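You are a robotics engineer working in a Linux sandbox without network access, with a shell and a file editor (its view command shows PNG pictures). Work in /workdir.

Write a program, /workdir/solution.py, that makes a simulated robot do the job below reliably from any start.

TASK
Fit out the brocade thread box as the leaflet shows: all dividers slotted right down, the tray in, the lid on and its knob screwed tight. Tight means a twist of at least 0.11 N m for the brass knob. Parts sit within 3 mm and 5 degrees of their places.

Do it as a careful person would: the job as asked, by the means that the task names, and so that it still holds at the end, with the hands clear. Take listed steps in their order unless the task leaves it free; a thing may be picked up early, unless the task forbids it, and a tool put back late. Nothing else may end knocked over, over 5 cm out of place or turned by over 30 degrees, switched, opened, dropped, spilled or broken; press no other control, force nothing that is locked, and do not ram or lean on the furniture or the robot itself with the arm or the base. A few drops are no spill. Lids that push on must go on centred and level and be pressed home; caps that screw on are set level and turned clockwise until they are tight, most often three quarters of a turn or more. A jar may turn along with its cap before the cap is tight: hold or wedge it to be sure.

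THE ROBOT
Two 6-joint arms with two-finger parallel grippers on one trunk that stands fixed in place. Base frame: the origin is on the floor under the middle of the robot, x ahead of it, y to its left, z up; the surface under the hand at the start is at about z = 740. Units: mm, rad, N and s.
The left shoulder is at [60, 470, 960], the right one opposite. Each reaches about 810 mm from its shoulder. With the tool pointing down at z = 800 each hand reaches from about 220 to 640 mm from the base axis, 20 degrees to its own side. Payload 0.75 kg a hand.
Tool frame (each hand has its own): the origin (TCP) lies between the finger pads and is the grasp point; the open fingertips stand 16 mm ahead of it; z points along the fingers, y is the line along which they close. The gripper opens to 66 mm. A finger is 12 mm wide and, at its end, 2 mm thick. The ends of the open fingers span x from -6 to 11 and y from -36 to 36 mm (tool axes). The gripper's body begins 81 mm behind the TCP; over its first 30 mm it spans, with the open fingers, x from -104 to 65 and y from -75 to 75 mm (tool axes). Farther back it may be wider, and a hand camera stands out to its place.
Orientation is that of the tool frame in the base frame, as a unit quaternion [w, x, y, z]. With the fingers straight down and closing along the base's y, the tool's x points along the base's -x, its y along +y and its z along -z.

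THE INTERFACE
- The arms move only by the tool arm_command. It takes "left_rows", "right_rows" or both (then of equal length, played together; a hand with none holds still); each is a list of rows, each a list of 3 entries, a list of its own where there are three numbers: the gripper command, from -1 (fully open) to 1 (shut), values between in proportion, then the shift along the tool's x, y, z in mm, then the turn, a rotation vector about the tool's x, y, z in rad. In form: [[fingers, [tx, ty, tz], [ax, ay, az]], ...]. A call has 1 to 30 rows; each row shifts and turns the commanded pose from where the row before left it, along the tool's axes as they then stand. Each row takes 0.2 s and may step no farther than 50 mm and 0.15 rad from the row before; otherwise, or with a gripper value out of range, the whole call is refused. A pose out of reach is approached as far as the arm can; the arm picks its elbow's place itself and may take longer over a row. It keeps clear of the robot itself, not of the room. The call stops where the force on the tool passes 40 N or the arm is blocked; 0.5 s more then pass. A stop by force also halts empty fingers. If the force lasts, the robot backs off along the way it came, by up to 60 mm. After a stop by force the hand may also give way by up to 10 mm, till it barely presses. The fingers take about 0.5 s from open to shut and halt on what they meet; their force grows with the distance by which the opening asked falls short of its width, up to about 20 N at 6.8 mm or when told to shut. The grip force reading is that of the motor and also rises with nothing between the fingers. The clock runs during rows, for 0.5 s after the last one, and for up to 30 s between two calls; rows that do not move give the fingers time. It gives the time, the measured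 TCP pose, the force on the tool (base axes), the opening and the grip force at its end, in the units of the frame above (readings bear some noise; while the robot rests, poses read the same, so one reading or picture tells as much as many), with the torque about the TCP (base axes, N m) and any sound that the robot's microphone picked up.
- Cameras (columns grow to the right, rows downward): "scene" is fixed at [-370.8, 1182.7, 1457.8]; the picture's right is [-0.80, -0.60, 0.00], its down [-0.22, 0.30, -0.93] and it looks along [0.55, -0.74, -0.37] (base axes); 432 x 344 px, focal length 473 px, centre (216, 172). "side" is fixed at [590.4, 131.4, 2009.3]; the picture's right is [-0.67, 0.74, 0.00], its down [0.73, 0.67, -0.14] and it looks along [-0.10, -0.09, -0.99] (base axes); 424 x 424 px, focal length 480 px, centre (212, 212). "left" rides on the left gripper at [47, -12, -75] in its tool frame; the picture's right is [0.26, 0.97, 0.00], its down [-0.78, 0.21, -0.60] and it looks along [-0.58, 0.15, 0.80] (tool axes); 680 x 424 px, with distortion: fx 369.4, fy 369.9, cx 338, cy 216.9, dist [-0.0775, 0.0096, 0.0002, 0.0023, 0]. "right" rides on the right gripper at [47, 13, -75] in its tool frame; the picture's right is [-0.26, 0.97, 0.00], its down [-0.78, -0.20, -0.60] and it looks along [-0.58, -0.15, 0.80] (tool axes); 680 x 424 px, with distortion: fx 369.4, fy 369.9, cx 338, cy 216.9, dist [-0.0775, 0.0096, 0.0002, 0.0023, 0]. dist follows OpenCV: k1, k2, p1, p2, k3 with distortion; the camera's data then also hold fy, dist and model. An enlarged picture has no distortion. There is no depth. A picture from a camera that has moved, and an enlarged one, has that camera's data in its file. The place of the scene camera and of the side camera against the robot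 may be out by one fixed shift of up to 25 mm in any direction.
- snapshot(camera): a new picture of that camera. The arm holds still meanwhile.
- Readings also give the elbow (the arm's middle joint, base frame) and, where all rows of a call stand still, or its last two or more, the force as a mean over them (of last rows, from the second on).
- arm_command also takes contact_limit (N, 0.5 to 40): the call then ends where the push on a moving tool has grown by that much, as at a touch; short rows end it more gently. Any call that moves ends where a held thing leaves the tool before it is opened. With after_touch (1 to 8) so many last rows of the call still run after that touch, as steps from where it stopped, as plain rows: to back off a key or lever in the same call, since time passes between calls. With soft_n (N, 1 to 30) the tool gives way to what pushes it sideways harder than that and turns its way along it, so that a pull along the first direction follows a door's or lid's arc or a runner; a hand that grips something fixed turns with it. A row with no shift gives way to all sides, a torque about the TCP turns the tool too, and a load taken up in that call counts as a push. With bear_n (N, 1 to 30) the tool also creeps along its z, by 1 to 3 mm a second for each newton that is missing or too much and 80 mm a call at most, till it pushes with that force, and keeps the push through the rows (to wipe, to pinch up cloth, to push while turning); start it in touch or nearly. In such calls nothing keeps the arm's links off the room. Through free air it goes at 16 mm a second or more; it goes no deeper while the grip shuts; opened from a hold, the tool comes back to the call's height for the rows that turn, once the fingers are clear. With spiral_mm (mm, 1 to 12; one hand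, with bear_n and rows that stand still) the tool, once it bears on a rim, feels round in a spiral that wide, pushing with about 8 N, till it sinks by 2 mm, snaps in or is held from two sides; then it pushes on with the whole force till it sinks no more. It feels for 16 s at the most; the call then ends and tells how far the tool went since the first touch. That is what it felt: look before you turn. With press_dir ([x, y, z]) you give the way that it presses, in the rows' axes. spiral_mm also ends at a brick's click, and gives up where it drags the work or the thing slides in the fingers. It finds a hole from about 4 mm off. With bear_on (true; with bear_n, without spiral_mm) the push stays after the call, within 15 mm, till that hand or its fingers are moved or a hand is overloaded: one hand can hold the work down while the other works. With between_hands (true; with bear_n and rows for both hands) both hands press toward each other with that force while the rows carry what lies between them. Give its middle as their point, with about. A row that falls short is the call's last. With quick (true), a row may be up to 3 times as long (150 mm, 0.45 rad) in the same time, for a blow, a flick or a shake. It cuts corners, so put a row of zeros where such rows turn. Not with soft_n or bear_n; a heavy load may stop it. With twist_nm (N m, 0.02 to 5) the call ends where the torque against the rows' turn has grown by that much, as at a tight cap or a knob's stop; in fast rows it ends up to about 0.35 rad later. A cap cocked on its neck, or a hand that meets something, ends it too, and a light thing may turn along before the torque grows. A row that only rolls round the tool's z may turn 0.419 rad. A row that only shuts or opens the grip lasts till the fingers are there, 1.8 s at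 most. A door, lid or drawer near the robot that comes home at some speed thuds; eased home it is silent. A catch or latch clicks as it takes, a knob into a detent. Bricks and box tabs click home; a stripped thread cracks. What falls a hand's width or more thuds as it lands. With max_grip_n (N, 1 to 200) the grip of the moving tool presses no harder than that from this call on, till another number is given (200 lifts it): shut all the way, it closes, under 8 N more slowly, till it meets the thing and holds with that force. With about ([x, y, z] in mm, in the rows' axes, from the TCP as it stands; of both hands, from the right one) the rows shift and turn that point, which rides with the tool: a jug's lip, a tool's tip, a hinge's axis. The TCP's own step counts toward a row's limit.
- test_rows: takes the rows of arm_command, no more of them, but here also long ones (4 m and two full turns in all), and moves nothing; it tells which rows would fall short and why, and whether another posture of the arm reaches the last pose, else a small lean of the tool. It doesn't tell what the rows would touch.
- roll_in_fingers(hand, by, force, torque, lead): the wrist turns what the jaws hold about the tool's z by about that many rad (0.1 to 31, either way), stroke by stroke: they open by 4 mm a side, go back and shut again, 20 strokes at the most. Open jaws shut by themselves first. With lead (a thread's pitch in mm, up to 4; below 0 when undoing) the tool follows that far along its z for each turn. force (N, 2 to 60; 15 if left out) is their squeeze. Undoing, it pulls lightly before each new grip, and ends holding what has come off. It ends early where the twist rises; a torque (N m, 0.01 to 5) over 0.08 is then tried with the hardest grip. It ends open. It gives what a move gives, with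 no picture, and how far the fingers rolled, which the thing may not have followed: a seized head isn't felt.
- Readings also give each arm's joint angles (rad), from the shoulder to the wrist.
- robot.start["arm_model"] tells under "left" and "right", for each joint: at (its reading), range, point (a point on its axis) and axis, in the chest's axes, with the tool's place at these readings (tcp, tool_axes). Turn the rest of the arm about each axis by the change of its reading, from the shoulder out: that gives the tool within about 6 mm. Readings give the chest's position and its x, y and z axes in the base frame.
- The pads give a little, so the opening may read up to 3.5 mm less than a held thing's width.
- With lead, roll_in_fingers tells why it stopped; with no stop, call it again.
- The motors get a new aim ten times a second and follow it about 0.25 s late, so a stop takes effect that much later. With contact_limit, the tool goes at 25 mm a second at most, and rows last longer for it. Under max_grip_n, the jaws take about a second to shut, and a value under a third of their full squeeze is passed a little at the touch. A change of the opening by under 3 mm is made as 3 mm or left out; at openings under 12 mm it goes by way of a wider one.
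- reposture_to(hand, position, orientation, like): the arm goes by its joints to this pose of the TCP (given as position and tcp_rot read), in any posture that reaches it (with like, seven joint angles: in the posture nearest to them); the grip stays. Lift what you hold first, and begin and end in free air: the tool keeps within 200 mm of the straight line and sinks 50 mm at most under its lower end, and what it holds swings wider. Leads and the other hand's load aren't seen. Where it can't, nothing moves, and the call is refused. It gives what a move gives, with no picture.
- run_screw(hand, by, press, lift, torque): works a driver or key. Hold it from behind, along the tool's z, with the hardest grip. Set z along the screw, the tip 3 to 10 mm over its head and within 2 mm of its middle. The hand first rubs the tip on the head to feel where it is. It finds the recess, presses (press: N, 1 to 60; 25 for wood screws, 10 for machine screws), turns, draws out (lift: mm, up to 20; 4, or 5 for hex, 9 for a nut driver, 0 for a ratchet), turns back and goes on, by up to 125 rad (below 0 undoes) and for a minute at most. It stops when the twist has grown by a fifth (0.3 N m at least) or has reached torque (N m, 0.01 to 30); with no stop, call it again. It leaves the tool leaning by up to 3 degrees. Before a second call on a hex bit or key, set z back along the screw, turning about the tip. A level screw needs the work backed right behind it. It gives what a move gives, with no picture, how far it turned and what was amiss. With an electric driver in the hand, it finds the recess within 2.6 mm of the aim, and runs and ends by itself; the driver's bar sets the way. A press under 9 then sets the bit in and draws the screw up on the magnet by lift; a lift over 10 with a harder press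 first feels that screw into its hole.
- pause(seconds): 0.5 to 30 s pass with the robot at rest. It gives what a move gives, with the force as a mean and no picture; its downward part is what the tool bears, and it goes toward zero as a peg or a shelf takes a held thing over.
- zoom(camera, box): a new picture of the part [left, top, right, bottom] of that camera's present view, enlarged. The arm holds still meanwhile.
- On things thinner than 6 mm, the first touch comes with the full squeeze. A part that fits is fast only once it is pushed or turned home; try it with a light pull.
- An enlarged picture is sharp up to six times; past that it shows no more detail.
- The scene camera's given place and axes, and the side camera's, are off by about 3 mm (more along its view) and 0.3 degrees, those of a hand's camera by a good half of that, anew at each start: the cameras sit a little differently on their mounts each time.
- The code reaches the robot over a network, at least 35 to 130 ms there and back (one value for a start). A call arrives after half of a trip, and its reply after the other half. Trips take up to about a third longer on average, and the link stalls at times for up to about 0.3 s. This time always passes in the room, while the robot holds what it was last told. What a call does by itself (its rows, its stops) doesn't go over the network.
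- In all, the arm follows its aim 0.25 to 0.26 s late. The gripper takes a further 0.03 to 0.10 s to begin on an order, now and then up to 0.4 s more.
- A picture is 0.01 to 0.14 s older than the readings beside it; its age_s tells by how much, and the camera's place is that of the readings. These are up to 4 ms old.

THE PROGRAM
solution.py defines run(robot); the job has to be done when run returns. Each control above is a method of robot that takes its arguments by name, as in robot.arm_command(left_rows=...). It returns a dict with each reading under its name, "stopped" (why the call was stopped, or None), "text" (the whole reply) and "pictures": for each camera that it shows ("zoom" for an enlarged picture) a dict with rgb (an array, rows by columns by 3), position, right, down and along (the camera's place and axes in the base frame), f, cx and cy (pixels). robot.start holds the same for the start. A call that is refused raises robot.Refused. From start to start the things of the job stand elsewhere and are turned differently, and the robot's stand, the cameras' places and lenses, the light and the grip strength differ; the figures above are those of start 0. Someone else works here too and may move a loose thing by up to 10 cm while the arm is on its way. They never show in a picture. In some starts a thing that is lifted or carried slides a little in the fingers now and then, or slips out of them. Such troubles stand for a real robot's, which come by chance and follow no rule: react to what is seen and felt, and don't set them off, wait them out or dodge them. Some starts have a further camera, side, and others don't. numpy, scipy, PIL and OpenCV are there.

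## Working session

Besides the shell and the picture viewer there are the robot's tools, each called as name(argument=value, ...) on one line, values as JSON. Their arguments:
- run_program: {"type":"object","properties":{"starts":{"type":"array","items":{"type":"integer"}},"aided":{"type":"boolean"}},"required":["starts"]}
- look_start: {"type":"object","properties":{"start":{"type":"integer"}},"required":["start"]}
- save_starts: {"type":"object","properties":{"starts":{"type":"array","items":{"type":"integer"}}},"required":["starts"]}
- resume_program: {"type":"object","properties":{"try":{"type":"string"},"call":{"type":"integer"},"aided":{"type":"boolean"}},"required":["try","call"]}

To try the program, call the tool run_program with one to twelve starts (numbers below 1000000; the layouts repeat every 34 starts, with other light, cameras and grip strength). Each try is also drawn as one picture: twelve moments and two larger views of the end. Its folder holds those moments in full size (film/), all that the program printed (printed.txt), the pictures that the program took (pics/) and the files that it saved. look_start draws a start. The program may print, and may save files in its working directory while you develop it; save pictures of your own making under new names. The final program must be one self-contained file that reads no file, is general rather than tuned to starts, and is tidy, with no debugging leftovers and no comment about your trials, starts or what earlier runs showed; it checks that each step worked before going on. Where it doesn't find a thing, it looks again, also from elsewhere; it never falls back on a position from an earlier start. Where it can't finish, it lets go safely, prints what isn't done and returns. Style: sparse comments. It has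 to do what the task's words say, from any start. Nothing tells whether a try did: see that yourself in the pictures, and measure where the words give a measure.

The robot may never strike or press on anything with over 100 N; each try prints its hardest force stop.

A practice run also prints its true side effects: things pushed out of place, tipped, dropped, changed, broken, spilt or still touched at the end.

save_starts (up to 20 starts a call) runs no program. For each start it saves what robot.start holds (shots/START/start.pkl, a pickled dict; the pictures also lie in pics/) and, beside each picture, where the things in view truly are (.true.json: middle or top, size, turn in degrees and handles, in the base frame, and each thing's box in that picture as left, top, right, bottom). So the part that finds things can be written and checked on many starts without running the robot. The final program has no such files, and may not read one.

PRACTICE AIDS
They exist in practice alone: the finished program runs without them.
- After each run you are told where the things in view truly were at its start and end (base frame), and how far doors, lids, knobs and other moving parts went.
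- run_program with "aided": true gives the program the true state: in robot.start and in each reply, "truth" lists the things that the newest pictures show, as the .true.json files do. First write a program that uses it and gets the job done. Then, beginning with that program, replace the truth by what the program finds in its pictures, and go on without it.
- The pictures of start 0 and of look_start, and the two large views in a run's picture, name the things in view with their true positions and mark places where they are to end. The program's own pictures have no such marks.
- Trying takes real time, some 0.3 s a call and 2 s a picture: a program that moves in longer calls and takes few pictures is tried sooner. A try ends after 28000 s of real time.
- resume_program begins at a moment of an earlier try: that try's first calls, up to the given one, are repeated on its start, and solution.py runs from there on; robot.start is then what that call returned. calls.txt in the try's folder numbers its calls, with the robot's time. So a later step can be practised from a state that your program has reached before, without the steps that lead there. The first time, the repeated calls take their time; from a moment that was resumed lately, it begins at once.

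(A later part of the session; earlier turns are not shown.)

```bash
cd /workdir && cat src/f_hands.py
```

```text
# ---------------------------------------------------------------- handling

IN_HAND, STEADY, SLID = spread([2., 1., 2.], [1., 3., 1.]), spread([.8, .5, .8], [.5, 1.5, .4]), spread([5., 1., 5.], [1., 8., 2.])
# For each part: the height of what is pinched, how deep the fingers take it, its width between them,
# the most that they may lean, and how far over its seat it has to pass.
HOLDS = {'long': (40., 30., CARD, 36, 88.), 'cross': (40., 30., CARD, 21, 88.), 'low': (22., 12., CARD, 27, 45.),
         'tray': (SPINE_TOP, 18., CARD, 36, 48.), 'lid': (LID[2] + STUD, 9., 6., 45, 22.), 'knob': (KNOB[1], 12., KNOB[0], 36, 26.)}
# For each divider: the height in its base at which it enters its slots, and how askew it passes the box's rim.
ENTRIES = {'long': (LEDGE - .5, 14.), 'cross': (FLOOR + 19.5, 17.), 'low': (TRAY_FLOOR + 13.5, 0.)}
SEATS = {'long': [pose((0, y, FLOOR)) for y in LONG_AT], 'cross': [turned((x, 0, FLOOR), np.pi / 2) for x in CROSS_AT],
         'tray': [pose((0, 0, LEDGE))], 'low': [turned((x, 0, TRAY_FLOOR), np.pi / 2) for x in CROSS_AT],
         'lid': [pose((0, 0, BOX[2] - PLUG))], 'knob': [pose((0, 0, LID[2]))]}
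TIGHT = .16


def pinch(point, yaw, lean, middle=3.):
    """The tool's pose with the middle of its fingertips at that point; lean is in degrees."""
    return pose(point, pointing(yaw, np.radians(lean))) @ pose((-middle, 0, -TIPS))


@cache
def grasps_of(kind, upright=False):
    """Ways to pinch a part, in its own frame, and what each costs."""
    top, depth, _, most, _ = HOLDS[kind]
    turns, step = (24, 9) if kind in ('lid', 'knob') else (2, 3)
    grasps, costs = [], []
    for yaw, lean in product(np.arange(turns) * 2 * np.pi / turns, [0] if upright else range(0, most + 1, step)):
        a = np.radians(lean)
        point = rot([0, 0, yaw]) @ [depth / 2 * np.tan(a), 0, top - depth + 6 * np.sin(a)]
        grasps.append(pinch(point, yaw, lean, 0. if kind == 'knob' else 3.))
        costs.append((lean - (0 if kind == 'knob' else 9)) ** 2 / 25)
    return np.array(grasps), np.array(costs)


def clashes(T, width, points, margin=5.):
    """Whether a hand at T, open that wide, would meet any of the points."""
    blocks = GRIPPER + [[[-margin, -margin - width / 2, -margin], [margin, margin + width / 2, 0]]]
    P = apply(inv(T), points)[:, None]
    return ((P > blocks[:, 0]) & (P < blocks[:, 1])).all(2).any()


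class Hands(Cell):
    """Picking up, lining up and setting down."""

    def watch(self, eye, height=80., lower=0.):
        """Brings the idle hand's camera to where it sees the box and what is held over it."""
        target = self.box.p + height * UP
        for azimuth, elevation in ((52, 42), (62, 42), (42, 42), (72, 45), (62, 34), (52, 52), (80, 36)):
            T = eye.viewpoint(target, -eye.side * np.radians(azimuth), np.radians(elevation - lower), 400)
            if eye.can(T):
                if np.linalg.norm(eye.T[:3, 3] - T[:3, 3]) > 25:
                    self.rise(eye)
                    eye.travel(T)
                    eye.glide(T)
                    self.watched = None
                return
        raise Trouble('there is no place to watch the box from')

    def approach(self, arm, T):
        """Goes to T, or as near it as the arm reaches, from high enough to pass over everything."""
        self.rise(arm)
        heights = (CLEAR - T[2, 3], 0) if T[2, 3] < CLEAR - 25 else (0,)
        arm.travel(*[arm.drawn_in(raised(T, z)) for z in heights])

    def leave(self, arm):
        arm.glide(arm.drawn_in(raised(arm.tool(arm.goal), 45), 0), 12, 0, 0)
        arm.width = OPEN
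        self.rise(arm)

    def check(self, arm, part, own):
        """Measures a part from where the hand is."""
        arm.pause(.6)
        view = arm.look(part.corners())
        found = self.measure(view, part, own if part.resting else spread(own[0], 2 * own[1]), (.8, .15))
        if not found.good(.45, 12):
            raise Lost(f'the {part.kind} is not where it was')
        part.put(self.grounded(view, part, found.T) if part.resting else found.T)

    def take(self, arm, part, grasp):
        top, depth, width, _, _ = HOLDS[part.kind]
        way = yaw_of(part.T @ grasp) + np.pi
        if part.kind in DIVIDERS:
            way += np.sign(wrap(arm.bearing(part.p) - way)) * np.radians(50)
        elif part.kind != 'tray':
            way = arm.bearing(part.p)
        distance = 330 if part.kind in ('tray', 'lid') else 270
        views = [arm.drawn_in(arm.viewpoint(part.p + 15 * UP, w, np.radians(55), distance)) for w in (way, arm.bearing(part.p))]
        self.approach(arm, next((T for T in views if arm.can(T)), views[-1]))
        self.check(arm, part, (4., 2.))
        self.approach(arm, raised(part.T @ grasp, depth + 40))
        self.check(arm, part, (2., .7) if part.kind == 'lid' else (.7, .3))
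        T = part.T @ grasp
        arm.grip(width + 14)
        if not (arm.settle(raised(T, depth + 5)) and arm.settle(T, 6, (1.5, 1.5, 1.5, 1, 1, 1), 4)):
            raise Lost(f'something is in the way over the {part.kind}')
        log('at grasp', showd(offset(T, arm.T)))  #dev
        if part.kind == 'tray':
            found = self.measure(arm.look(), part, (1., .5), (1., .3))
            if found.shown > 25 and found.score < .3:
                raise Lost('the tray has moved')
        self.shut_on(arm, part)
        arm.glide(raised(T, 20), 4, rest=4)
        log('lift', arm.opening, showd(offset(raised(T, 20), arm.T)), arm.force)  #dev
        if part.kind == 'knob':
            self.eye_knob(arm)
        self.rise(arm)

    def shut_on(self, arm, part):
        top, depth, width, _, _ = HOLDS[part.kind]
        arm.grip(0)
        log('shut', arm.opening, arm.force)  #dev
        if not arm.holds(width):
            raise Lost(f'the fingers missed the {part.kind}')
        # The fingers draw the part to the middle between them.
        part.attach(arm)
        part.rel = pose((0, -apply(part.rel, (0, 0, top - depth / 2))[1], 0)) @ part.rel
        part.resting, arm.load = False, width

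    def eye_knob(self, arm):
        """Measures the knob between the fingers with their own camera."""
        arm.pause(.6)
        view = arm.look(self.knob.corners())
        view.hidden[:] = 0
        found = self.measure(view, self.knob, carried(spread([2., .5, 1.], [.2, .5, .1]), self.knob.rel), (.2, .05))
        if found.good(.5, 10):
            self.knob.put(found.T)

    def let_go(self, arm, part, base, seat):
        arm.grip(HOLDS[part.kind][2] + 11)
        part.carrier, part.rel = base, seat

    def sight(self, eye, base, part=None, own=IN_HAND):
        """Measures the box, the base in it and a part, all in one picture."""
        view = eye.look(np.vstack([self.box.corners(), (part or base).corners()]))
        for spreads in ((2.5, 1.5), (7., 4.)):
            found = self.measure(view, self.box, spreads, (.3, .08) if self.watched is eye else (1., .3))
            if found.good(.55, 40):
                self.box.put(found.T)
                self.watched = eye
                break
        if base is self.tray:
            found = self.measure(view, base, (.7, .3), (.1, .03))
            if found.good(.5, 60):
                base.put(found.T)
        if part is None:
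            return True
        if part.carrier in self.arms:
            pads = pose((0, 0, -10)) @ part.rel
            found = self.measure(view, part, carried(own, pads), (.3, .1))
            if not found.good(.6, 25):
                found = max(found, self.measure(view, part, carried(SLID, pads), (.3, .1), 4), key=lambda f: f.score - .1 * (f is not found))
        else:
            found = self.measure(view, part, own, (.3, .1))
        if found.good(.45, 25):
            part.put(found.T)
        return found.good(.45, 25)

    def bring(self, part, T, pace=5., within=(1., 1., 2., .6, .6, .4), tries=2):
        """Settles the hand so that the part in it is at T."""
        return part.carrier.settle(T @ inv(part.rel), pace, within, tries, T)

    def slot_in(self, arm, card, base, seat):
        """Lines a divider up at the mouths of its slots and lets it slide down them."""
        entry, skew = ENTRIES[card.kind]
        skew *= np.sign(wrap(arm.bearing(base.p) - yaw_of(base.T @ seat @ inv(card.rel)) - np.pi))
        rim = self.box.p[2] + BOX[2] - base.p[2]

        def at(z, yaw=0.):
            return base.T @ raised(seat, z - seat[2, 3]) @ turned((0, 0, 0), np.radians(yaw))

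        def tell(s):  #dev
            log(s, showd(offset(base.T @ seat, card.T)), arm.force, arm.opening)  #dev
        self.approach(arm, at(rim + 50, skew) @ inv(card.rel))
        self.bring(card, at(rim + 12, skew), 10, (2, 2, 3, 1, 1, 1))
        self.sight(arm.mate, base, card)
        tell('hover')  #dev
        if skew:
            self.bring(card, at(rim + 4, skew), tries=1)
            self.bring(card, at(LEDGE + 6, skew))
            self.bring(card, at(LEDGE + 6), 8, tries=1)
            self.sight(arm.mate, base, card, STEADY)
            tell('square seen')  #dev
        self.bring(card, at(entry + 4), within=(1, .8, 2, 1, 1, .4))
        self.bring(card, at(entry), within=(1, .7, 1.8, 1, 1, .4), tries=6)
        tell('in')  #dev
        hold = inv(card.rel)
        # With the fingertips 5 mm over where the card's top belongs, they shut on nothing once it is down.
        depth = HOLDS[card.kind][0] - apply(hold, [(-3, 0, TIPS), (9, 0, TIPS)])[:, 2].min()
        over = at(seat[2, 3] + depth + 5)
        self.let_go(arm, card, base, seat)
        for again in range(4):
            if again or card.kind != 'long':
                arm.settle(over @ hold, 5, (2, .7, 1.8, 1, 1, .4), 4, over)
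            arm.grip(0)
            log('feel', arm.opening, showd(offset(over, arm.T @ inv(hold))))  #dev
            if arm.opening < 1:
                break
            arm.glide(raised(arm.tool(arm.goal), -4), 2, rest=4)
            arm.grip(CARD + 11)
        self.leave(arm)

    def lower_in(self, arm, tray, box, seat):
        """Sets the tray into the box: one corner first, then level along each of the two walls there."""
        half, dip = TRAY[:2] / 2, 9.
        signs = np.sign(apply(inv(box.T), arm.shoulder)[:2])
        corner = seat[:3, :3].T @ np.r_[signs * half, 0]
        tilt = np.array([-signs[1] / half[1], signs[0] / half[0], 0]) * (dip + 6) / 2

        def at(z, gaps, shares):
            place = np.r_[signs * (BOX[:2] / 2 - WALL - gaps), z]
            return box.T @ pose(place, rot(tilt * np.r_[shares, 0]) @ seat[:3, :3]) @ pose(-corner)

        def tell(s):  #dev
            log(s, showd(offset(box.T @ seat, tray.T)), arm.force, arm.opening)  #dev
        self.hover(arm, tray, at(BOX[2] + 40, 1, (0, 0)))
        tell('hover')  #dev
        self.bring(tray, at(BOX[2] + 6, 5, (1, 1)), 8)
        self.sight(arm.mate, box, tray, STEADY)
        self.bring(tray, at(BOX[2] - dip, 5, (1, 1)), 4, (1.2, 1.2, 1.5, .6, .6, .3), 5)
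        tell('dipped')  #dev
        for gaps, shares in (((5, -1), (1, 1)), ((5, -3), (0, 1)), ((-1, -2.5), (0, 1)), ((-3, -2.5), (0, 0))):
            self.bring(tray, at(BOX[2] - dip, np.array(gaps), shares), 1.5, (1.5, 1.5, 2, 1, 1, 1))
        self.sight(arm.mate, box, tray)
        tell('level seen')  #dev
        self.bring(tray, box.T @ raised(seat, 4), 4, tries=1)
        tell('down')  #dev
        self.let_go(arm, tray, box, seat)
        self.leave(arm)

    def hover(self, arm, part, T):
        """Shows a part to the other hand's camera, high over the box."""
        self.approach(arm, T @ inv(part.rel))
        arm.settle(arm.tool(arm.goal), tries=1)
        self.sight(arm.mate, self.box, part)

    def put_lid(self, arm, lid, box, seat):
        """Rests the lid on the rim with one corner dipped in, and rubs it toward that corner and back till it drops."""
        inward = np.r_[np.sign(apply(inv(box.T), arm.shoulder)[:2]), 0]
        tilt = rot(np.r_[-inward[1] / TRAY[1], inward[0] / TRAY[0], 0] * 9)
        # The dark lid shows its edges only well clear of the dark box.
        self.hover(arm, lid, box.T @ raised(seat, 105))
        self.bring(lid, box.T @ pose(-4 * inward + (BOX[2] + 14) * UP, tilt @ seat[:3, :3]), 8, (1.2, 1.2, 2, .8, .8, .4), 4)
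        arm.rub(3.)
        log('down', showd(offset(box.T @ seat, lid.T)), arm.force, arm.opening)  #dev
        for share in (3.5, -3, 0):
            arm.rub(3., (apply(box.T, share * inward) - lid.p) * [1, 1, 0], 12)
            log('rub', showd(offset(box.T @ seat, lid.T)), arm.force, arm.opening)  #dev
        self.let_go(arm, lid, box, seat)
        self.leave(arm)

    def screw_on(self, arm, knob, lid, seat):
        """Starts the knob on its stud with a light push, runs it down in strokes and tightens it."""
        self.approach(arm, lid.T @ raised(seat, 50) @ inv(knob.rel))
        arm.wind_back()
        # The thread catches as soon as the knob is near the stud, so it is lined up well above it.
        over = turned(apply(lid.T @ seat, (0, 0, STUD + 11)), yaw_of(knob.T))
        self.bring(knob, over, 6, (.7, .7, 2, .6, .6, 2), 6)
        arm.rub(4.)
        log('borne', showd(offset(lid.T @ seat, knob.T)), arm.force)  #dev
        arm.roll(2 * WRIST, .25, bear_n=4.)
        log('started', showd(offset(lid.T @ seat, knob.T)), arm.force)  #dev
        middle = np.r_[knob.p[:2], lid.p[2] + LID[2]]
        self.let_go(arm, knob, lid, seat)
        arm.wind_back()
        grasp = pinch(middle + 7 * UP, yaw_of(arm.T) + np.pi, 0, 0.)
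        arm.settle(grasp, 5, (.7, .7, 1.5, .5, .5, 2), 5)
        for _ in range(12):
            arm.grip(0)
            if not arm.holds(KNOB[0]):
                raise Lost('the knob did not start on its stud')
            snug = arm.roll(2 * WRIST, .3, 3., twist_nm=.06)
            log('stroke', snug, arm.opening, arm.twist, arm.force, np.round(arm.T[:3, 3] - grasp[:3, 3], 1))  #dev
            arm.grip(KNOB[0] + 11)
            arm.wind_back(-3.)
            if snug:
                arm.settle(grasp, 5, (.7, .7, 1.5, .5, .5, 2))
                if self.tighten(arm):
                    return self.leave(arm)
                arm.wind_back(-4.)
        raise Lost('the knob does not get tight')

    def tighten(self, arm):
        """Turns a snug knob in small steps; true if the twist has risen far enough over that of the empty hand."""
        idle = []
        for _ in range(3):
            arm.roll(.1)
            idle.append(arm.twist)
        arm.grip(0)
        twists = []
        while len(twists) < 24 and (len(twists) < 2 or np.mean(twists[-2:]) < np.median(idle) + TIGHT):
            arm.roll(.05, sink=0. if twists else 4.)
            twists.append(arm.twist)
        log('tighten', idle, twists)  #dev
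        arm.grip(KNOB[0] + 11)
        return len(twists) < 24

    def set_down(self, arm, part, T):
        """Stands a part on the board at T."""
        self.approach(arm, raised(T, 40) @ inv(part.rel))
        self.bring(part, raised(T, 8), 8, (2, 2, 2, 1, 1, 2))
        arm.rub(2.)
        self.let_go(arm, part, self.rack, inv(self.rack.T) @ turned(np.r_[part.p[:2], T[2, 3]], yaw_of(part.T)))
        part.resting = True
        self.leave(arm)

    def drag(self, arm, thing, grasp, width, path):
        """Pinches a wall or a rail of that width and slides the thing through the poses of the path."""
        T = thing.T @ grasp
        self.approach(arm, raised(T, 45))
        arm.grip(width + 17)
        if not (arm.settle(raised(T, 24)) and arm.settle(T, 6, (1.5, 1.5, 1.5, 1, 1, 1))):
            raise Trouble(f'something is in the way over the {thing.kind}')
        arm.grip(0)
        log('pinched', thing.kind, arm.opening, showd(offset(T, arm.T)), arm.force)  #dev
        if arm.opening > 1:
            hold = inv(arm.T) @ thing.T
            for U in path:
                arm.glide(raised(U @ inv(hold), -1), 6, rest=4 if U is path[-1] else 0)
            T = arm.T @ hold
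            log('dragged', show(T), 'aim', show(path[-1]), arm.opening, arm.force)  #dev
            thing.put(turned(np.r_[T[:2, 3], thing.p[2]], yaw_of(T)))
        arm.grip(width + 17)
        self.leave(arm)
```

```bash
cd /workdir && cat src/g_job.py; cat tools/lg.py tools/mont.py tools/dev.py; ls runs | tail -20
```

```text
# ---------------------------------------------------------------- the job

# The near end of the rack's outer rail, by which the board is drawn, and the radius at which its friction acts.
STUB, DRAG_RADIUS = np.array([RAILS_AT[0], -156., 3.]), 235.
# The room that the hands need between the box and other things.
ROOM = {'long': 22., 'cross': 22., 'low': 22., 'tray': 12., 'lid': 12., 'knob': 38., 'rack': 10.}


def turns_of(kind, seat):
    n = 8 if kind == 'knob' else 2
    return np.array([seat @ turned((0, 0, 0), 2 * np.pi * i / n) for i in range(n)])


class Job(Hands):
    """Brings the work within reach and fits the parts."""

    def __init__(self, robot):
        super().__init__(robot)
        self.parts, self.drawn = [], []

    def base_of(self, part):
        return {'low': self.tray, 'knob': self.lid}.get(part.kind, self.box)

    def seats_in_box(self, part):
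        """The poses that a part may have in the finished box."""
        base, seat = self.base_of(part), SEATS[part.kind][self.of_kind(part.kind).index(part)]
        return turns_of(part.kind, seat if base is self.box else SEATS[base.kind][0] @ seat)

    def efforts(self, kind, starts, ends, upright=False):
        """What it costs to take a part from a start to one of the ends, by [start,] arm, end and grasp."""
        grasps, costs = grasps_of(kind, upright)
        return np.stack([costs + arm.strain(starts[..., None, None, :, :] @ grasps, 30)
                         + arm.strain(ends[..., None, :, :] @ grasps, HOLDS[kind][4]) for arm in self.arms], -3)

    def barred(self, part, upright=False):
        """For each grasp, infinite if the hand would meet another thing on its way there, else zero."""
        _, depth, width, _, _ = HOLDS[part.kind]
        points = np.vstack([apply(t.T, t.shape.points) for t in self.things if t is not part])
        points = points[np.linalg.norm(points - part.p, axis=1) < 260]
        return np.array([np.inf if clashes(T, width + 14, points) or clashes(raised(T, depth + 40), OPEN, points) else 0
                         for T in part.T @ grasps_of(part.kind, upright)[0]])

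    def choose(self, part, ends, upright=False):
        """The best arm, grasp and end for taking a part to one of the ends, or None."""
        costs = self.efforts(part.kind, part.T, ends, upright) + self.barred(part, upright)
        grasps = grasps_of(part.kind, upright)[0]
        for index in np.argsort(costs, axis=None)[:np.isfinite(costs).sum()]:
            a, end, g = np.unravel_index(index, costs.shape)
            arm, T, U = self.arms[a], part.T @ grasps[g], ends[end] @ grasps[g]
            if arm.can(T, U, *[arm.drawn_in(raised(V, 130)) for V in (T, U)]):
                log('=====', part.kind, arm.name, 'cost %.1f' % costs[a, end, g], 'lean %.0f' % (180 - tilt_of(grasps[g])))  #dev
                return arm, grasps[g], end
        return None

    def board_path(self, shift):
        """The poses that the rack goes through when its stub is drawn by that shift."""
        path, n = [self.rack.T], int(np.linalg.norm(shift) / 40) + 1
        for _ in range(n):
            stub = apply(path[-1], STUB)
            r = stub - apply(path[-1], np.r_[BOARD.mean(0), STUB[2]])
            turn = np.cross(r, shift / n) / (DRAG_RADIUS ** 2 + r @ r)
            path.append(pose(shift / n) @ about(stub, turn) @ path[-1])
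        return path

    def pick_cost(self, M):
        """How ill the parts would lie for the arms after a displacement M."""
        total = 0
        for part in self.parts:
            grasps, costs = grasps_of(part.kind)
            total += min((costs + arm.strain(M @ part.T @ grasps, 30)).min() for arm in self.arms)
        return total

    def draw_board(self):
        """Draws the board nearer if the parts on it are too far out."""
        home, shifts = self.rack.T, grid((-160, -40), (-15, 101), 20)
        paths = [(np.linalg.norm(shift) / 4 + 25, self.board_path(shift)) for shift in shifts]
        paths.sort(key=lambda o: o[0] + self.pick_cost(o[1][-1] @ inv(home)))
        options = []
        for cost, path in [(0, [home])] + paths:
            self.rack.put(path[-1])
            if np.isfinite(self.pick_cost(np.eye(4))):
                options.append((cost + self.box_places()[0][0], path))
            if sum(np.isfinite(o[0]) for o in options) > 4:
                break
        self.rack.put(home)
        cost, path = min(options, key=lambda o: o[0], default=(0, [home]))
        log('draw', cost, [round(o[0]) for o in options if np.isfinite(o[0])], show(path[-1] @ inv(path[0])), apply(path[-1], STUB) - apply(path[0], STUB))  #dev
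        if len(path) > 1:
            self.drawn = path
            self.move_board(path[1:])
            on_board = self.box.rel
            self.locate(self.box)
            self.rack.put(self.box.T @ inv(on_board))
            self.box.rel = on_board

    def move_board(self, path):
        grasp = pinch(STUB, np.pi / 2, 0)
        arm = self.nearer(self.rack.p)
        self.park(arm.mate)
        view = self.survey(arm, apply(self.rack.T, (0, -80, 0)), 0, 330)
        found = self.measure(view, self.rack, (3., 1.), (1., .3))
        if found.good(.45, 40):
            grasp = inv(self.rack.T) @ self.grounded(view, self.rack, found.T) @ grasp
        self.drag(arm, self.rack, grasp, RAIL[0], path)

    def locate(self, thing):
        """Measures a standing thing that has been moved."""
        view = self.survey(self.nearer(thing.p), thing.p, 0, 400)
        found = self.measure(view, thing, (8., 4.), tries=4)
        if found.good(*SEARCH[thing.kind][3:5]):
            thing.put(self.grounded(view, thing, found.T))
        else:
            self.find(thing, [view])

    def fitting_costs(self, places):
        """What it costs to fit all parts with the box at each of these places."""
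        total = np.zeros(len(places))
        for part in self.parts:
            open_ = np.isfinite(total)
            ends, upright = places[open_, None] @ self.seats_in_box(part), part is self.knob
            costs = self.efforts(part.kind, part.T, ends, upright).min((1, 2, 3))
            if part is self.knob:
                grasps = grasps_of('knob', True)[0]
                costs = np.min([costs] + [arm.strain(ends[:, :1] @ grasps, 30).min(1) + 30 for arm in self.arms], 0)
            total[open_] += costs
        return total

    def box_places(self):
        """The places that the box can be slid to, with their costs, best first; None stands for where it is."""
        box = self.box
        options = [(self.fitting_costs(box.T[None])[0], None)]
        shifts = grid((-260, -200), (30, 200), 12)
        shifts = shifts[self.inside(box.p + shifts) > 45]
        for turn in np.radians([-24, -12, 0, 12, 24]):
            free, knob_free = np.ones((2, len(shifts)), bool)
            for share in (.25, .5, .75, 1):
                ghost = Thing('box', box.T @ turned((0, 0, 0), turn * share))
                for thing in self.things:
                    if thing is not box:
                        mask = knob_free if thing is self.knob else free
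                        mask &= gap(ghost, thing, share * shifts) > (ROOM[thing.kind] if share == 1 else 6)
            places = shifted(ghost.T, shifts[free])
            costs = self.fitting_costs(places) + 20 + 20 * ~knob_free[free] + np.linalg.norm(shifts[free], axis=1) / 25
            options += zip(costs + abs(turn) * 12 + np.maximum(70 - self.inside(places[:, :3, 3]), 0) / 4, places)
        return sorted(options, key=lambda o: o[0])

    def wall_hold(self, to):
        """The best arm and grasp on a wall for sliding the box to that pose, or None."""
        way, options = unit(offset(self.box.T, to)[:3]), []
        for yaw, side, shift, lean in product(np.arange(4) * np.pi / 2, (1, -1), (0, -20, -40), (10, 22, 34)):
            along, out = rot([0, 0, yaw]).T[:2]
            point = side * out * (BOX - WALL) / 2 + shift * along + (BOX[2] - 18) * UP
            grasp = pinch(point, yaw, lean)
            for arm in self.arms:
                cost = arm.strain(np.array([self.box.T, to]) @ grasp, 26).sum() + abs(np.cross(point, way)[2]) + lean / 2
                options += [(cost, arm, grasp)] if np.isfinite(cost) else []
        options.sort(key=lambda o: o[0])
        return next(((arm, grasp) for _, arm, grasp in options if arm.can(self.box.T @ grasp, to @ grasp)), None)

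    def slide_box(self):
        """Slides the box to where both arms reach it; false if it is there already."""
        for cost, to in self.box_places():
            log('box place', cost, None if to is None else show(to))  #dev
            if not np.isfinite(cost):
                raise Trouble('there is no place for the box from which all parts are within reach')
            if to is None:
                return False
            if self.wall_hold(to):
                break
        knob, ghosts = self.knob, [Thing('box', between(self.box.T, to, s)) for s in np.linspace(0, 1, 7)]
        for hops in range(4):
            clear = min(gap(ghost, knob) for ghost in ghosts) > 5 and gap(ghosts[-1], knob) > ROOM['knob'] - 8
            handy = np.isfinite(self.efforts('knob', knob.T, to @ self.seats_in_box(knob), True)).any()
            if clear and (handy or hops > 1):
                arm, grasp = self.wall_hold(to)
                self.park(arm.mate)
                self.drag(arm, self.box, grasp, WALL, [to])
                self.locate(self.box)
                return True
            self.retry(knob, lambda: self.set_aside(knob, ghosts))
        raise Trouble('the knob stays in the way of the box')

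    def set_aside(self, part, boxes):
        """Moves a part to a spot clear of the boxes from which it can be fitted to the last, or toward such a spot."""
        spots = grid((200, -600), (820, 560), 15, self.floor)
        spots = spots[self.inside(spots) > (27 if part is self.knob else 45)]
        others = [t for t in self.things if t is not part and not t.done] + [self.rest]
        seats, upright = boxes[-1].T @ self.seats_in_box(part), part is self.knob
        fitters = [arm for arm in self.arms if np.isfinite(arm.strain(seats[:, None] @ grasps_of(part.kind, upright)[0], 30)).any()]
        options, barred, (grasps, leans) = [], self.barred(part), grasps_of(part.kind)
        for turn in np.arange(8) * np.pi / 4:
            ghost = Thing(part.kind, turned((0, 0, 0), turn))
            room = np.min([gap(ghost, t, spots) - (25 if t is self.box else 0) for t in others], 0)
            free, places, room = spots[room > 12], shifted(ghost.T, spots[room > 12]), room[room > 12]
            later = self.efforts(part.kind, places, seats, upright).min((1, 2, 3))
            margin = np.min([gap(ghost, box, free) for box in boxes] + [gap(ghost, boxes[-1], free) - 25], 0)
            later[margin < 15] = np.inf
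            later += np.maximum(40 - margin, 0) / 2
            for arm in fitters:
                leeway = gap(ghost, self.box, free + 90 * unit((arm.shoulder - free) * [1, 1, 0]))
                relay = 60 + (leans + arm.strain(places[:, None] @ grasps, 30)).min(1)
                later = np.where(leeway > 45, np.minimum(later, relay), later)
            costs = (self.efforts(part.kind, part.T, places) + barred).min((0, 2)) + later
            options += zip(costs + np.maximum(40 - room, 0) / 2, places)
        for cost, T in sorted(options, key=lambda o: o[0])[:40]:
            way = np.isfinite(cost) and self.choose(part, T[None])
            if way:
                log('aside', cost, show(T))  #dev
                self.park(way[0].mate)
                self.take(way[0], part, way[1])
                self.set_down(way[0], part, T)
                return True
        raise Trouble(f'the {part.kind} is out of reach')

    def retry(self, part, attempt):
        """Repeats an attempt till it works, and looks for the part again whenever it was lost."""
        for _ in range(6):
            try:
                if attempt():
                    return
            except Lost as lost:
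                log('LOST', lost)  #dev
                self.recover(part)
        raise Trouble(f'the {part.kind} could not be fitted')

    def recover(self, part):
        if part.carrier is not self.rack:
            part.attach(self.rack)
        for arm in self.arms:
            if arm.T[2, 3] < CLEAR - 20:
                arm.grip(HOLDS[part.kind][2] + 14)
                self.leave(arm)
            arm.width = OPEN
        part.resting = True
        if part.kind in DIVIDERS:
            view = self.survey(self.nearer(part.p), part.p, 0, 380)
            found = self.measure(view, part, (6., 3.), tries=4)
            if not found.good(.55, 40):
                raise Trouble(f'a {part.kind} divider is lost')
            part.put(self.grounded(view, part, found.T))
        else:
            self.find(part)

    def fit_part(self, part):
        base = self.base_of(part)
        taken = [t.p for t in self.of_kind(part.kind) if t.done]
        free = [s for s in SEATS[part.kind] if all(np.linalg.norm(apply(base.T, s[:3, 3]) - p) > 15 for p in taken)]
        # The seats farthest from the watching hand come first, so that no divider hides the next.
        seats = turns_of(part.kind, max(free, key=lambda s: np.linalg.norm(apply(base.T, s[:3, 3]) - self.nearer(part.p).mate.shoulder)))
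        way = self.choose(part, base.T @ seats, part is self.knob)
        if way is None:
            if part.kind in DIVIDERS or part is self.lid:
                raise Trouble(f'the {part.kind} is out of reach')
            return not self.set_aside(part, [self.box])
        arm, grasp, i = way
        if part is self.knob:
            self.park(arm.mate)
        else:
            self.watch(arm.mate)
        self.take(arm, part, grasp)
        place = {'tray': self.lower_in, 'lid': self.put_lid, 'knob': self.screw_on}.get(part.kind, self.slot_in)
        place(arm, part, base, seats[i])
        part.done = self.lid_seated(arm) if part in (self.lid, self.knob) else self.seated(arm, part, seats[i])
        return part.done

    def seated(self, arm, part, seat):
        """Looks whether a divider or the tray is right down: with the other hand's camera and, in doubt, with its own."""
        for eye in (arm.mate, arm):
            if eye is arm:
                self.survey(arm, self.box.p, 0, 330)
            part.rel = seat
            seen = self.sight(eye, part.carrier, part, spread([1, 1, 4], [1, 1, 2]))
            miss = np.abs(apply(inv(seat) @ part.rel, part.shape.corners) - part.shape.corners).max(0)
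            log('SEATED?', part.kind, seen, miss)  #dev
            if seen and miss.max() < 3:
                part.rel = seat
                return True
        if not seen:
            raise Lost(f'the {part.kind} is not in its seat')
        return False

    def lid_seated(self, arm):
        """Looks from both sides whether all corners of the lid are down."""
        box, lid, seat = self.box, self.lid, self.lid.rel
        heights, places = [], []
        for eye in (arm.mate, arm):
            self.park(eye.mate)
            self.watch(eye, 50, 18)
            lid.rel = seat
            if self.sight(eye, box, lid, spread([1, 1, 3], [1.5, 1.5, .5])):
                heights.append(apply(lid.rel, lid.shape.corners[1::2])[:, 2].max() - BOX[2] - LID[2] + PLUG)
            places.append(level(box.T, BOX[2]))
        log('LID?', np.round(heights, 1), show(places[0]), show(places[1]))  #dev
        box.put(between(*places, .5))
        if not heights:
            raise Lost('the lid is not on the box')
        if np.mean(heights) < 4.3:
            lid.rel = seat
        return lid.rel is seat

    def work(self):
        self.look_around()
        self.parts = [t for kind in SEATS for t in self.of_kind(kind)]
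        checkpoint(self, 'looked')  #dev
        self.arrange()

    def arrange(self):
        self.draw_board()
        for _ in range(3):
            if not self.slide_box():
                break
        self.finish()

    def finish(self):
        for part in self.parts:
            if not part.done:
                checkpoint(self, part.kind)  #dev
                self.retry(part, lambda: self.fit_part(part))
        checkpoint(self, 'end')  #dev
        if self.drawn:
            self.move_board(self.drawn[-2::-1])
        self.park(*self.arms)
#!/usr/bin/env python3
# lg.py run_start from_call to_call [exclude-regex] [include-regex]
import sys,re,glob
d=glob.glob('/workdir/runs/%s*'%sys.argv[1].replace(':','_start'))[0]; a=int(sys.argv[2]); b=int(sys.argv[3])
ex=sys.argv[4] if len(sys.argv)>4 and sys.argv[4] else 'settle|TEXT'; inc=sys.argv[5] if len(sys.argv)>5 else ''
for l in open(d+'/log.txt'):
    m=re.match(r'\s*[\d.]+ c(\d+) (.*)',l)
    if not m or not a<=int(m[1])<=b or re.search(ex,m[2]) or not re.search(inc,m[2]): continue
    t=re.sub(r'\s+',' ',m[2]).replace('[ ','[').replace(' ]',']').replace(' yaw ',' ').replace(' tilt ',' t').replace('np.float64','')
    t=re.sub(r'(\d)\.0?(?=[ ,\]])',r'\1',t).replace('-0 ','0 ').replace('-0]','0]')
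    print(m[1],t.strip()[:190])
import sys,cv2,numpy as np
out=sys.argv[1]; cols=int(sys.argv[2]); sc=float(sys.argv[3]); fs=sys.argv[4:]
ims=[]
for f in fs:
    im=cv2.imread(f)
    im=cv2.resize(im,None,fx=sc,fy=sc,interpolation=cv2.INTER_AREA if sc<1 else cv2.INTER_CUBIC)
    cv2.putText(im,f.split('/')[-1][:-4],(2,12),0,0.45,(0,255,255),1)
    ims.append(im)
h=max(i.shape[0] for i in ims); w=max(i.shape[1] for i in ims)
ims=[np.pad(i,((0,h-i.shape[0]),(0,w-i.shape[1]),(0,0))) for i in ims]
while len(ims)%cols: ims.append(np.zeros_like(ims[0]))
cv2.imwrite(out,np.vstack([np.hstack(ims[r:r+cols]) for r in range(0,len(ims),cols)]))
import sys,glob,pickle,os,time,json
sys.path.append("/workdir")
for f in sorted(glob.glob('/workdir/src/[a-g]_*.py')): exec(compile(open(f).read(),f,'exec'))
np.set_printoptions(precision=2,suppress=True,linewidth=200)
def draw(view,items,sc=1):
    im=cv2.resize(view.rgb[:,:,::-1].astype(np.uint8),None,fx=sc,fy=sc,interpolation=cv2.INTER_CUBIC)
    for it in items:
        e=Edges(view,it[0],it[1],it[3] if len(it)>3 else ())
        for p in e.uv: cv2.circle(im,tuple(np.rint(((p+.5)*sc-.5)*16).astype(int)),14,it[2],-1,cv2.LINE_AA,4)
    return im
def sheet(ims,cols,out='/tmp/m.png',sc=1):
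    ims=[cv2.resize(i,None,fx=sc,fy=sc,interpolation=cv2.INTER_AREA) if sc!=1 else i for i in ims]
    h=max(i.shape[0] for i in ims); w=max(i.shape[1] for i in ims)
    ims=[np.pad(i,((0,h-i.shape[0]),(0,w-i.shape[1]),(0,0))) for i in ims]
    while len(ims)%cols: ims.append(np.zeros_like(ims[0]))
    cv2.imwrite(out,np.vstack([np.hstack(ims[r:r+cols]) for r in range(0,len(ims),cols)]))
def camcov(view,T,mm,deg):
    # covariance of T (own axes) from a camera that is off by mm and deg
    M=inv(T)@view.T; p=M[:3,3]; A=np.eye(6); A[:3,3:]=np.cross(p,np.eye(3)).T
    return A@spread(mm,deg)@A.T
def residuals(view,shape,T,others=(),gate=2.5):
    e=Edges(view,shape,T,others); strength,slope=e.profiles(7); top,frac=peaks(slope); where=np.arange(-7,8)+frac
    merit=top*strength*np.exp(-.5*(where/gate)**2); k=merit.argmax(1); r=np.arange(len(k))
    return e,where[r,k],merit[r,k]
def geomfit(items,make,params,iters=4):
    # items: [view,T,others]; make(dict)->shape with same point count
    names=list(params); n=len(names)
    for it in range(iters):
        S=make(params); dP=[]
        for k in names:
            q=dict(params); q[k]+=1e-3; dP.append((make(q).points-S.points)*1e3)
        H=np.eye(n)*.05; b=np.zeros(n); keep=[]; rs=[]
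        for v,T,o in items:
            e,m,w=residuals(v,S,T,o,2.5 if it<2 else 1.3)
            idx=[np.abs(S.points-p).sum(1).argmin() for p in e.points]
            G=np.stack([(e.J[:,:3]*d[idx]).sum(1) for d in dP],1); w=w*e.weights
            A=(e.J.T*w)@e.J+np.linalg.inv(spread(5,2)); C=(e.J.T*w)@G; Ai=np.linalg.inv(A); g=e.J.T@(w*m)
            H+=(G.T*w)@G-C.T@Ai@C; b+=G.T@(w*m)-C.T@Ai@g; keep.append((Ai,C,g)); rs.append(np.sqrt((w*m*m).sum()/w.sum()))
        x=np.linalg.solve(H,b)
        for i,(Ai,C,g) in enumerate(keep): items[i][1]=nudge(items[i][1],Ai@(g-C@x))
        for k,d in zip(names,x): params[k]+=d
        print({k:round(float(v),2) for k,v in params.items()},'rms',np.mean(rs).round(2))
    print('sd',np.sqrt(np.diag(np.linalg.inv(H))))
def loadv(f):
    d=pickle.load(open(f,'rb')); p=dict(d['pic']); p['rgb']=cv2.imdecode(p['rgb'],1); v=View(p); v.read_T=v.T; v.T=d['T']; v.q=d['q']; v.hand=d['hand']; v.truth=d['truth']; v.hide_fingers(d['hand'],d['opening']); return v
KIND={'low divider':'low','cross divider':'cross','long divider':'long','lift-out tray':'tray','brocade thread box':'box','brocade lid':'lid','brass knob':'knob'}
def Tof(t): return turned([*t['centre'][:2],t['foot_top_z'][0]],np.radians(t['yaw']))
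024_start28
025_start28
026_start28
027_start28
028_start28
029_start28
030_start28
032_start34
032_start36
032_start41
032_start47
032_start51
032_start53
032_start63
033_start102
033_start103
033_start104
033_start109
033_start116
033_start131
```

```bash
cd /workdir && python3 tools/lg.py 033:104 450 520 'TEXT' | head -70; ls runs/033_start104 | grep -v '^v' | head -30; ls runs
```

```text
450 fit v081 box 0.91/53/54 [406.7 52.2 744.6] 73.6 t0.1 step [-0.9 0.7 -0.5] [0.1 0 -0.1] true [408, 46] 746 -107 0
450 fit v081 lid 0.59/50/116 [406.7 52 816.9] 73.6 t0.3 step [0 0 0.3] [0 -0.1 0] true [408, 47] 818 -107 0
454 fit v082 box 0.88/47/49 [408.5 50.6 745.9] 72.8 t0.3 step [-1 -2.1 1.4] [-0.2 -0.1 -0.8] true [408, 46] 746 -107 0
454 fit v082 lid 0.59/79/137 [406.9 51.4 818.3] 73.6 t0.1 step [0.6 1.5 0.3] [0.3 0.2 0.8] true [408, 47] 818 -107 0
454 LID? [0.6 1.1] [406.7 52 744.5] 73.6 t0 [408.1 50.4 745.9] 72.8 t0.0
454 CHECKPOINT 454 knob
454 ===== knob left cost 0.9 lean 0
458 fit v083 knob 0.85/34/34 [374.7 257.8 748.3] 44.3 t0.2 step [9.3 -2.2 3.2] [-0.2 -0.1 -0.5] true [380, 252] 746 66 0
461 fit v084 knob 0.68/25/34 [376.1 256.7 747] 44.3 t0 step [-0.3 0.4 1.9] [0 0 0] true [380, 252] 746 66 0
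463 settle 0 [2.2 -1.8 1.6] [-0.3 -0.2 0] [-0.4 0.1 -0.2]
464 settle 1 [1.4 -0.2 1.7] [-0.2 -0.2 0] [-0.8 0.2 -0.6]
465 settle 2 [0.9 -1.2 1.1] [-0.1 -0.2 0] [-0.1 0 -0.1]
466 settle 0 [0.3 -0.5 0.9] [0.1 0 0.1] [-0.7 0.1 -0.2]
466 at grasp [-0.5 -0.3 -0.9] [0 0.1 -0.1]
467 shut 25 [1.5 -1.2 0.2]
468 lift 25 [-0.4 0.5 0.1] [0 -0.1 0] [-0.7 1.3 -2.1]
470 fit v085 knob 0.48/19/34 [375.4 257.8 766.5] 44.5 t0.1 step [-0.1 0.4 2] [0 0 0] true [380, 253] 765 66 0
474 settle 0 [0.5 -1.9 -4.5] [-0.8 -0.2 -0.1] [-2.6 2.7 -2.7]
475 settle 1 [-0.3 0.1 0.7] [0 0.1 0] [-2.8 3.8 -1.9]
476 borne [1 -5.1 9] [-0.9 2 158.2] [0.7 -1.3 7.3]
477 started [1.2 -4.1 8] [0.5 -2 -162.5] [0.6 0.1 5.8]
480 settle 0 [-2.2 0.3 1.4] [-0.2 -0.1 0.3] [0 -0.7 0]
481 settle 1 [-1.5 0 0.2] [0.1 0 -0.1] [-0.4 -0.2 0.9]
482 settle 2 [-0.4 -0.7 -0.2] [0 0.1 0.2] [0.9 -2.4 0.3]
483 settle 3 [0.6 0 1.3] [-0.1 0 -0.1] [1.1 -1.7 0.8]
484 LOST the knob did not start on its stud
490 fit v086 knob 0.00/0/0 [488 32 745.1] 0 t0 step [0 0 0] [0 0 0] true [441, 70] 823 -130 90
490 fit v086 knob 0.00/0/0 [400 144 745.1] 0 t0 step [0 0 0] [0 0 0] true [441, 70] 823 -130 90
490 fit v086 knob 0.00/0/0 [484 -72 745.1] 0 t0 step [0 0 0] [0 0 0] true [441, 70] 823 -130 90
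490 fit v086 knob 0.00/0/0 [412 -8 745.1] 0 t0 step [0 0 0] [0 0 0] true [441, 70] 823 -130 90
490 fit v086 knob 0.00/0/0 [536 104 745.1] 0 t0 step [0 0 0] [0 0 0] true [441, 70] 823 -130 90
490 fit v086 knob 0.00/0/0 [444 72 745.1] 0 t0 step [0 0 0] [0 0 0] true [441, 70] 823 -130 90
490 fit v086 knob 0.73/9/11 [490.8 120.3 751] -0.6 t1.6 step [2.8 -19.7 5.9] [-1.6 -0.4 -0.6] true [441, 70] 823 -130 90
490 fit v086 knob 0.00/0/0 [476 48 745.1] 0 t0 step [0 0 0] [0 0 0] true [441, 70] 823 -130 90
494 fit v087 knob 0.00/0/0 [440 -48 745.1] 0 t0 step [0 0 0] [0 0 0] true [441, 70] 823 -130 90
494 fit v087 knob 0.00/0/0 [504 124 745.1] 0 t0 step [0 0 0] [0 0 0] true [441, 70] 823 -130 90
494 fit v087 knob 0.00/0/0 [424 8 745.1] 0 t0 step [0 0 0] [0 0 0] true [441, 70] 823 -130 90
494 fit v087 knob 0.00/0/0 [452 48 745.1] 0 t0 step [0 0 0] [0 0 0] true [441, 70] 823 -130 90
494 fit v087 knob 0.00/0/0 [520 180 745.1] 0 t0 step [0 0 0] [0 0 0] true [441, 70] 823 -130 90
494 fit v087 knob 0.00/0/0 [352 128 745.1] 0 t0 step [0 0 0] [0 0 0] true [441, 70] 823 -130 90
494 fit v087 knob 0.36/13/34 [641.7 367.1 742.3] 0.1 t0.2 step [-2.3 -0.9 -2.8] [-0.2 0.1 0.1] true [441, 70] 823 -130 90
494 fit v087 knob 0.00/0/0 [460 12 745.1] 0 t0 step [0 0 0] [0 0 0] true [441, 70] 823 -130 90
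497 fit v088 knob 0.78/12/13 [440.4 -51.7 745.5] 0 t0.1 step [0.4 0.3 0.4] [0 0 0] true [441, 70] 823 -130 90
497 fit v088 knob 0.00/0/0 [500 176 745.1] 0 t0 step [0 0 0] [0 0 0] true [441, 70] 823 -130 90
497 fit v088 knob 0.00/0/0 [452 172 745.1] 0 t0 step [0 0 0] [0 0 0] true [441, 70] 823 -130 90
497 fit v088 knob 0.00/0/0 [484 224 745.1] 0 t0 step [0 0 0] [0 0 0] true [441, 70] 823 -130 90
497 fit v088 knob 0.00/0/0 [460 -28 745.1] 0 t0 step [0 0 0] [0 0 0] true [441, 70] 823 -130 90
497 fit v088 knob 0.00/0/0 [516 156 745.1] 0 t0 step [0 0 0] [0 0 0] true [441, 70] 823 -130 90
497 fit v088 knob 0.00/0/0 [484 28 745.1] 0 t0 step [0 0 0] [0 0 0] true [441, 70] 823 -130 90
497 fit v088 knob 0.00/0/0 [432 128 745.1] 0 t0 step [0 0 0] [0 0 0] true [441, 70] 823 -130 90
500 fit v089 knob 0.00/0/0 [376 172 745.1] 0 t0 step [0 0 0] [0 0 0] true [441, 70] 823 -130 90
500 fit v089 knob 0.00/0/0 [364 136 745.1] 0 t0 step [0 0 0] [0 0 0] true [441, 70] 823 -130 90
500 fit v089 knob 0.00/0/0 [348 84 745.1] 0 t0 step [0 0 0] [0 0 0] true [441, 70] 823 -130 90
500 fit v089 knob 0.00/0/0 [328 -20 745.1] 0 t0 step [0 0 0] [0 0 0] true [441, 70] 823 -130 90
500 fit v089 knob 0.00/0/0 [336 32 745.1] 0 t0 step [0 0 0] [0 0 0] true [441, 70] 823 -130 90
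500 fit v089 knob 0.00/0/0 [360 -28 745.1] 0 t0 step [0 0 0] [0 0 0] true [441, 70] 823 -130 90
500 fit v089 knob 0.00/0/0 [400 -40 745.1] 0 t0 step [0 0 0] [0 0 0] true [441, 70] 823 -130 90
500 fit v089 knob 0.00/0/0 [408 196 745.1] 0 t0 step [0 0 0] [0 0 0] true [441, 70] 823 -130 90
504 fit v090 knob 0.00/0/0 [464 40 745.1] 0 t0 step [0 0 0] [0 0 0] true [441, 70] 823 -130 90
504 fit v090 knob 0.00/0/0 [480 -20 745.1] 0 t0 step [0 0 0] [0 0 0] true [441, 70] 823 -130 90
504 fit v090 knob 0.00/0/0 [484 136 745.1] 0 t0 step [0 0 0] [0 0 0] true [441, 70] 823 -130 90
504 fit v090 knob 0.37/15/34 [697.7 -142.4 742.2] -0.1 t0.3 step [-2.3 1.6 -2.9] [0.2 0.2 -0.1] true [441, 70] 823 -130 90
504 fit v090 knob 0.00/0/0 [520 112 745.1] 0 t0 step [0 0 0] [0 0 0] true [441, 70] 823 -130 90
504 fit v090 knob 0.00/0/0 [404 -60 745.1] 0 t0 step [0 0 0] [0 0 0] true [441, 70] 823 -130 90
504 fit v090 knob 0.00/0/0 [316 -56 745.1] 0 t0 step [0 0 0] [0 0 0] true [441, 70] 823 -130 90
504 fit v090 knob 0.00/0/0 [424 -60 745.1] 0 t0 step [0 0 0] [0 0 0] true [441, 70] 823 -130 90
507 fit v091 knob 0.10/3/34 [484.9 147.4 745.9] 0 t0.1 step [0.9 -0.6 0.7] [-0.1 -0.1 0] true [441, 70] 823 -130 90
507 fit v091 knob 0.00/0/0 [508 -40 745.1] 0 t0 step [0 0 0] [0 0 0] true [441, 70] 823 -130 90
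507 fit v091 knob 0.00/0/0 [548 92 745.1] 0 t0 step [0 0 0] [0 0 0] true [441, 70] 823 -130 90
507 fit v091 knob 0.00/0/0 [452 56 745.1] 0 t0 step [0 0 0] [0 0 0] true [441, 70] 823 -130 90
calls.txt
film
film.png
joints.pkl
log.txt
pics
printed.txt
solution.py
state0087.b64
state0145.b64
state0178.b64
state0207.b64
state0237.b64
state0268.b64
state0298.b64
state0337.b64
state0365.b64
state0391.b64
state0418.b64
state0454.b64
003_start1
004_start28
005_start28
006_start28
007_start1
007_start4
007_start9
008_start28
009_start28
010_start28
010_start4
011_start5
012_start29
012_start5
013_start5
014_start5
015_start5
016_start28
017_start28
018_start28
019_start2
019_start28
020_start28
021_start28
022_start28
023_start28
024_start28
025_start28
026_start28
027_start28
028_start28
029_start28
030_start28
032_start34
032_start36
032_start41
032_start47
032_start51
032_start53
032_start63
033_start102
033_start103
033_start104
033_start109
033_start116
033_start131Exception ignored on flushing sys.stdout:
BrokenPipeError: [Errno 32] Broken pipe
```

```bash
cd /workdir && cat exp6.py | head -80; sed -n 1,60p runs/033_start104/printed.txt
```

```text
def main(robot):
    c=Job(robot); L,R=c.arms
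    c.park(L)
    for arm,aims in ((R,((560,0),(420,-130),(520,-300))),(L,((560,0),(420,130),(540,300)))):
        for aim in aims: c.survey(arm,aim)
        c.park(arm)
EXC Trouble('the knob was not found')
```

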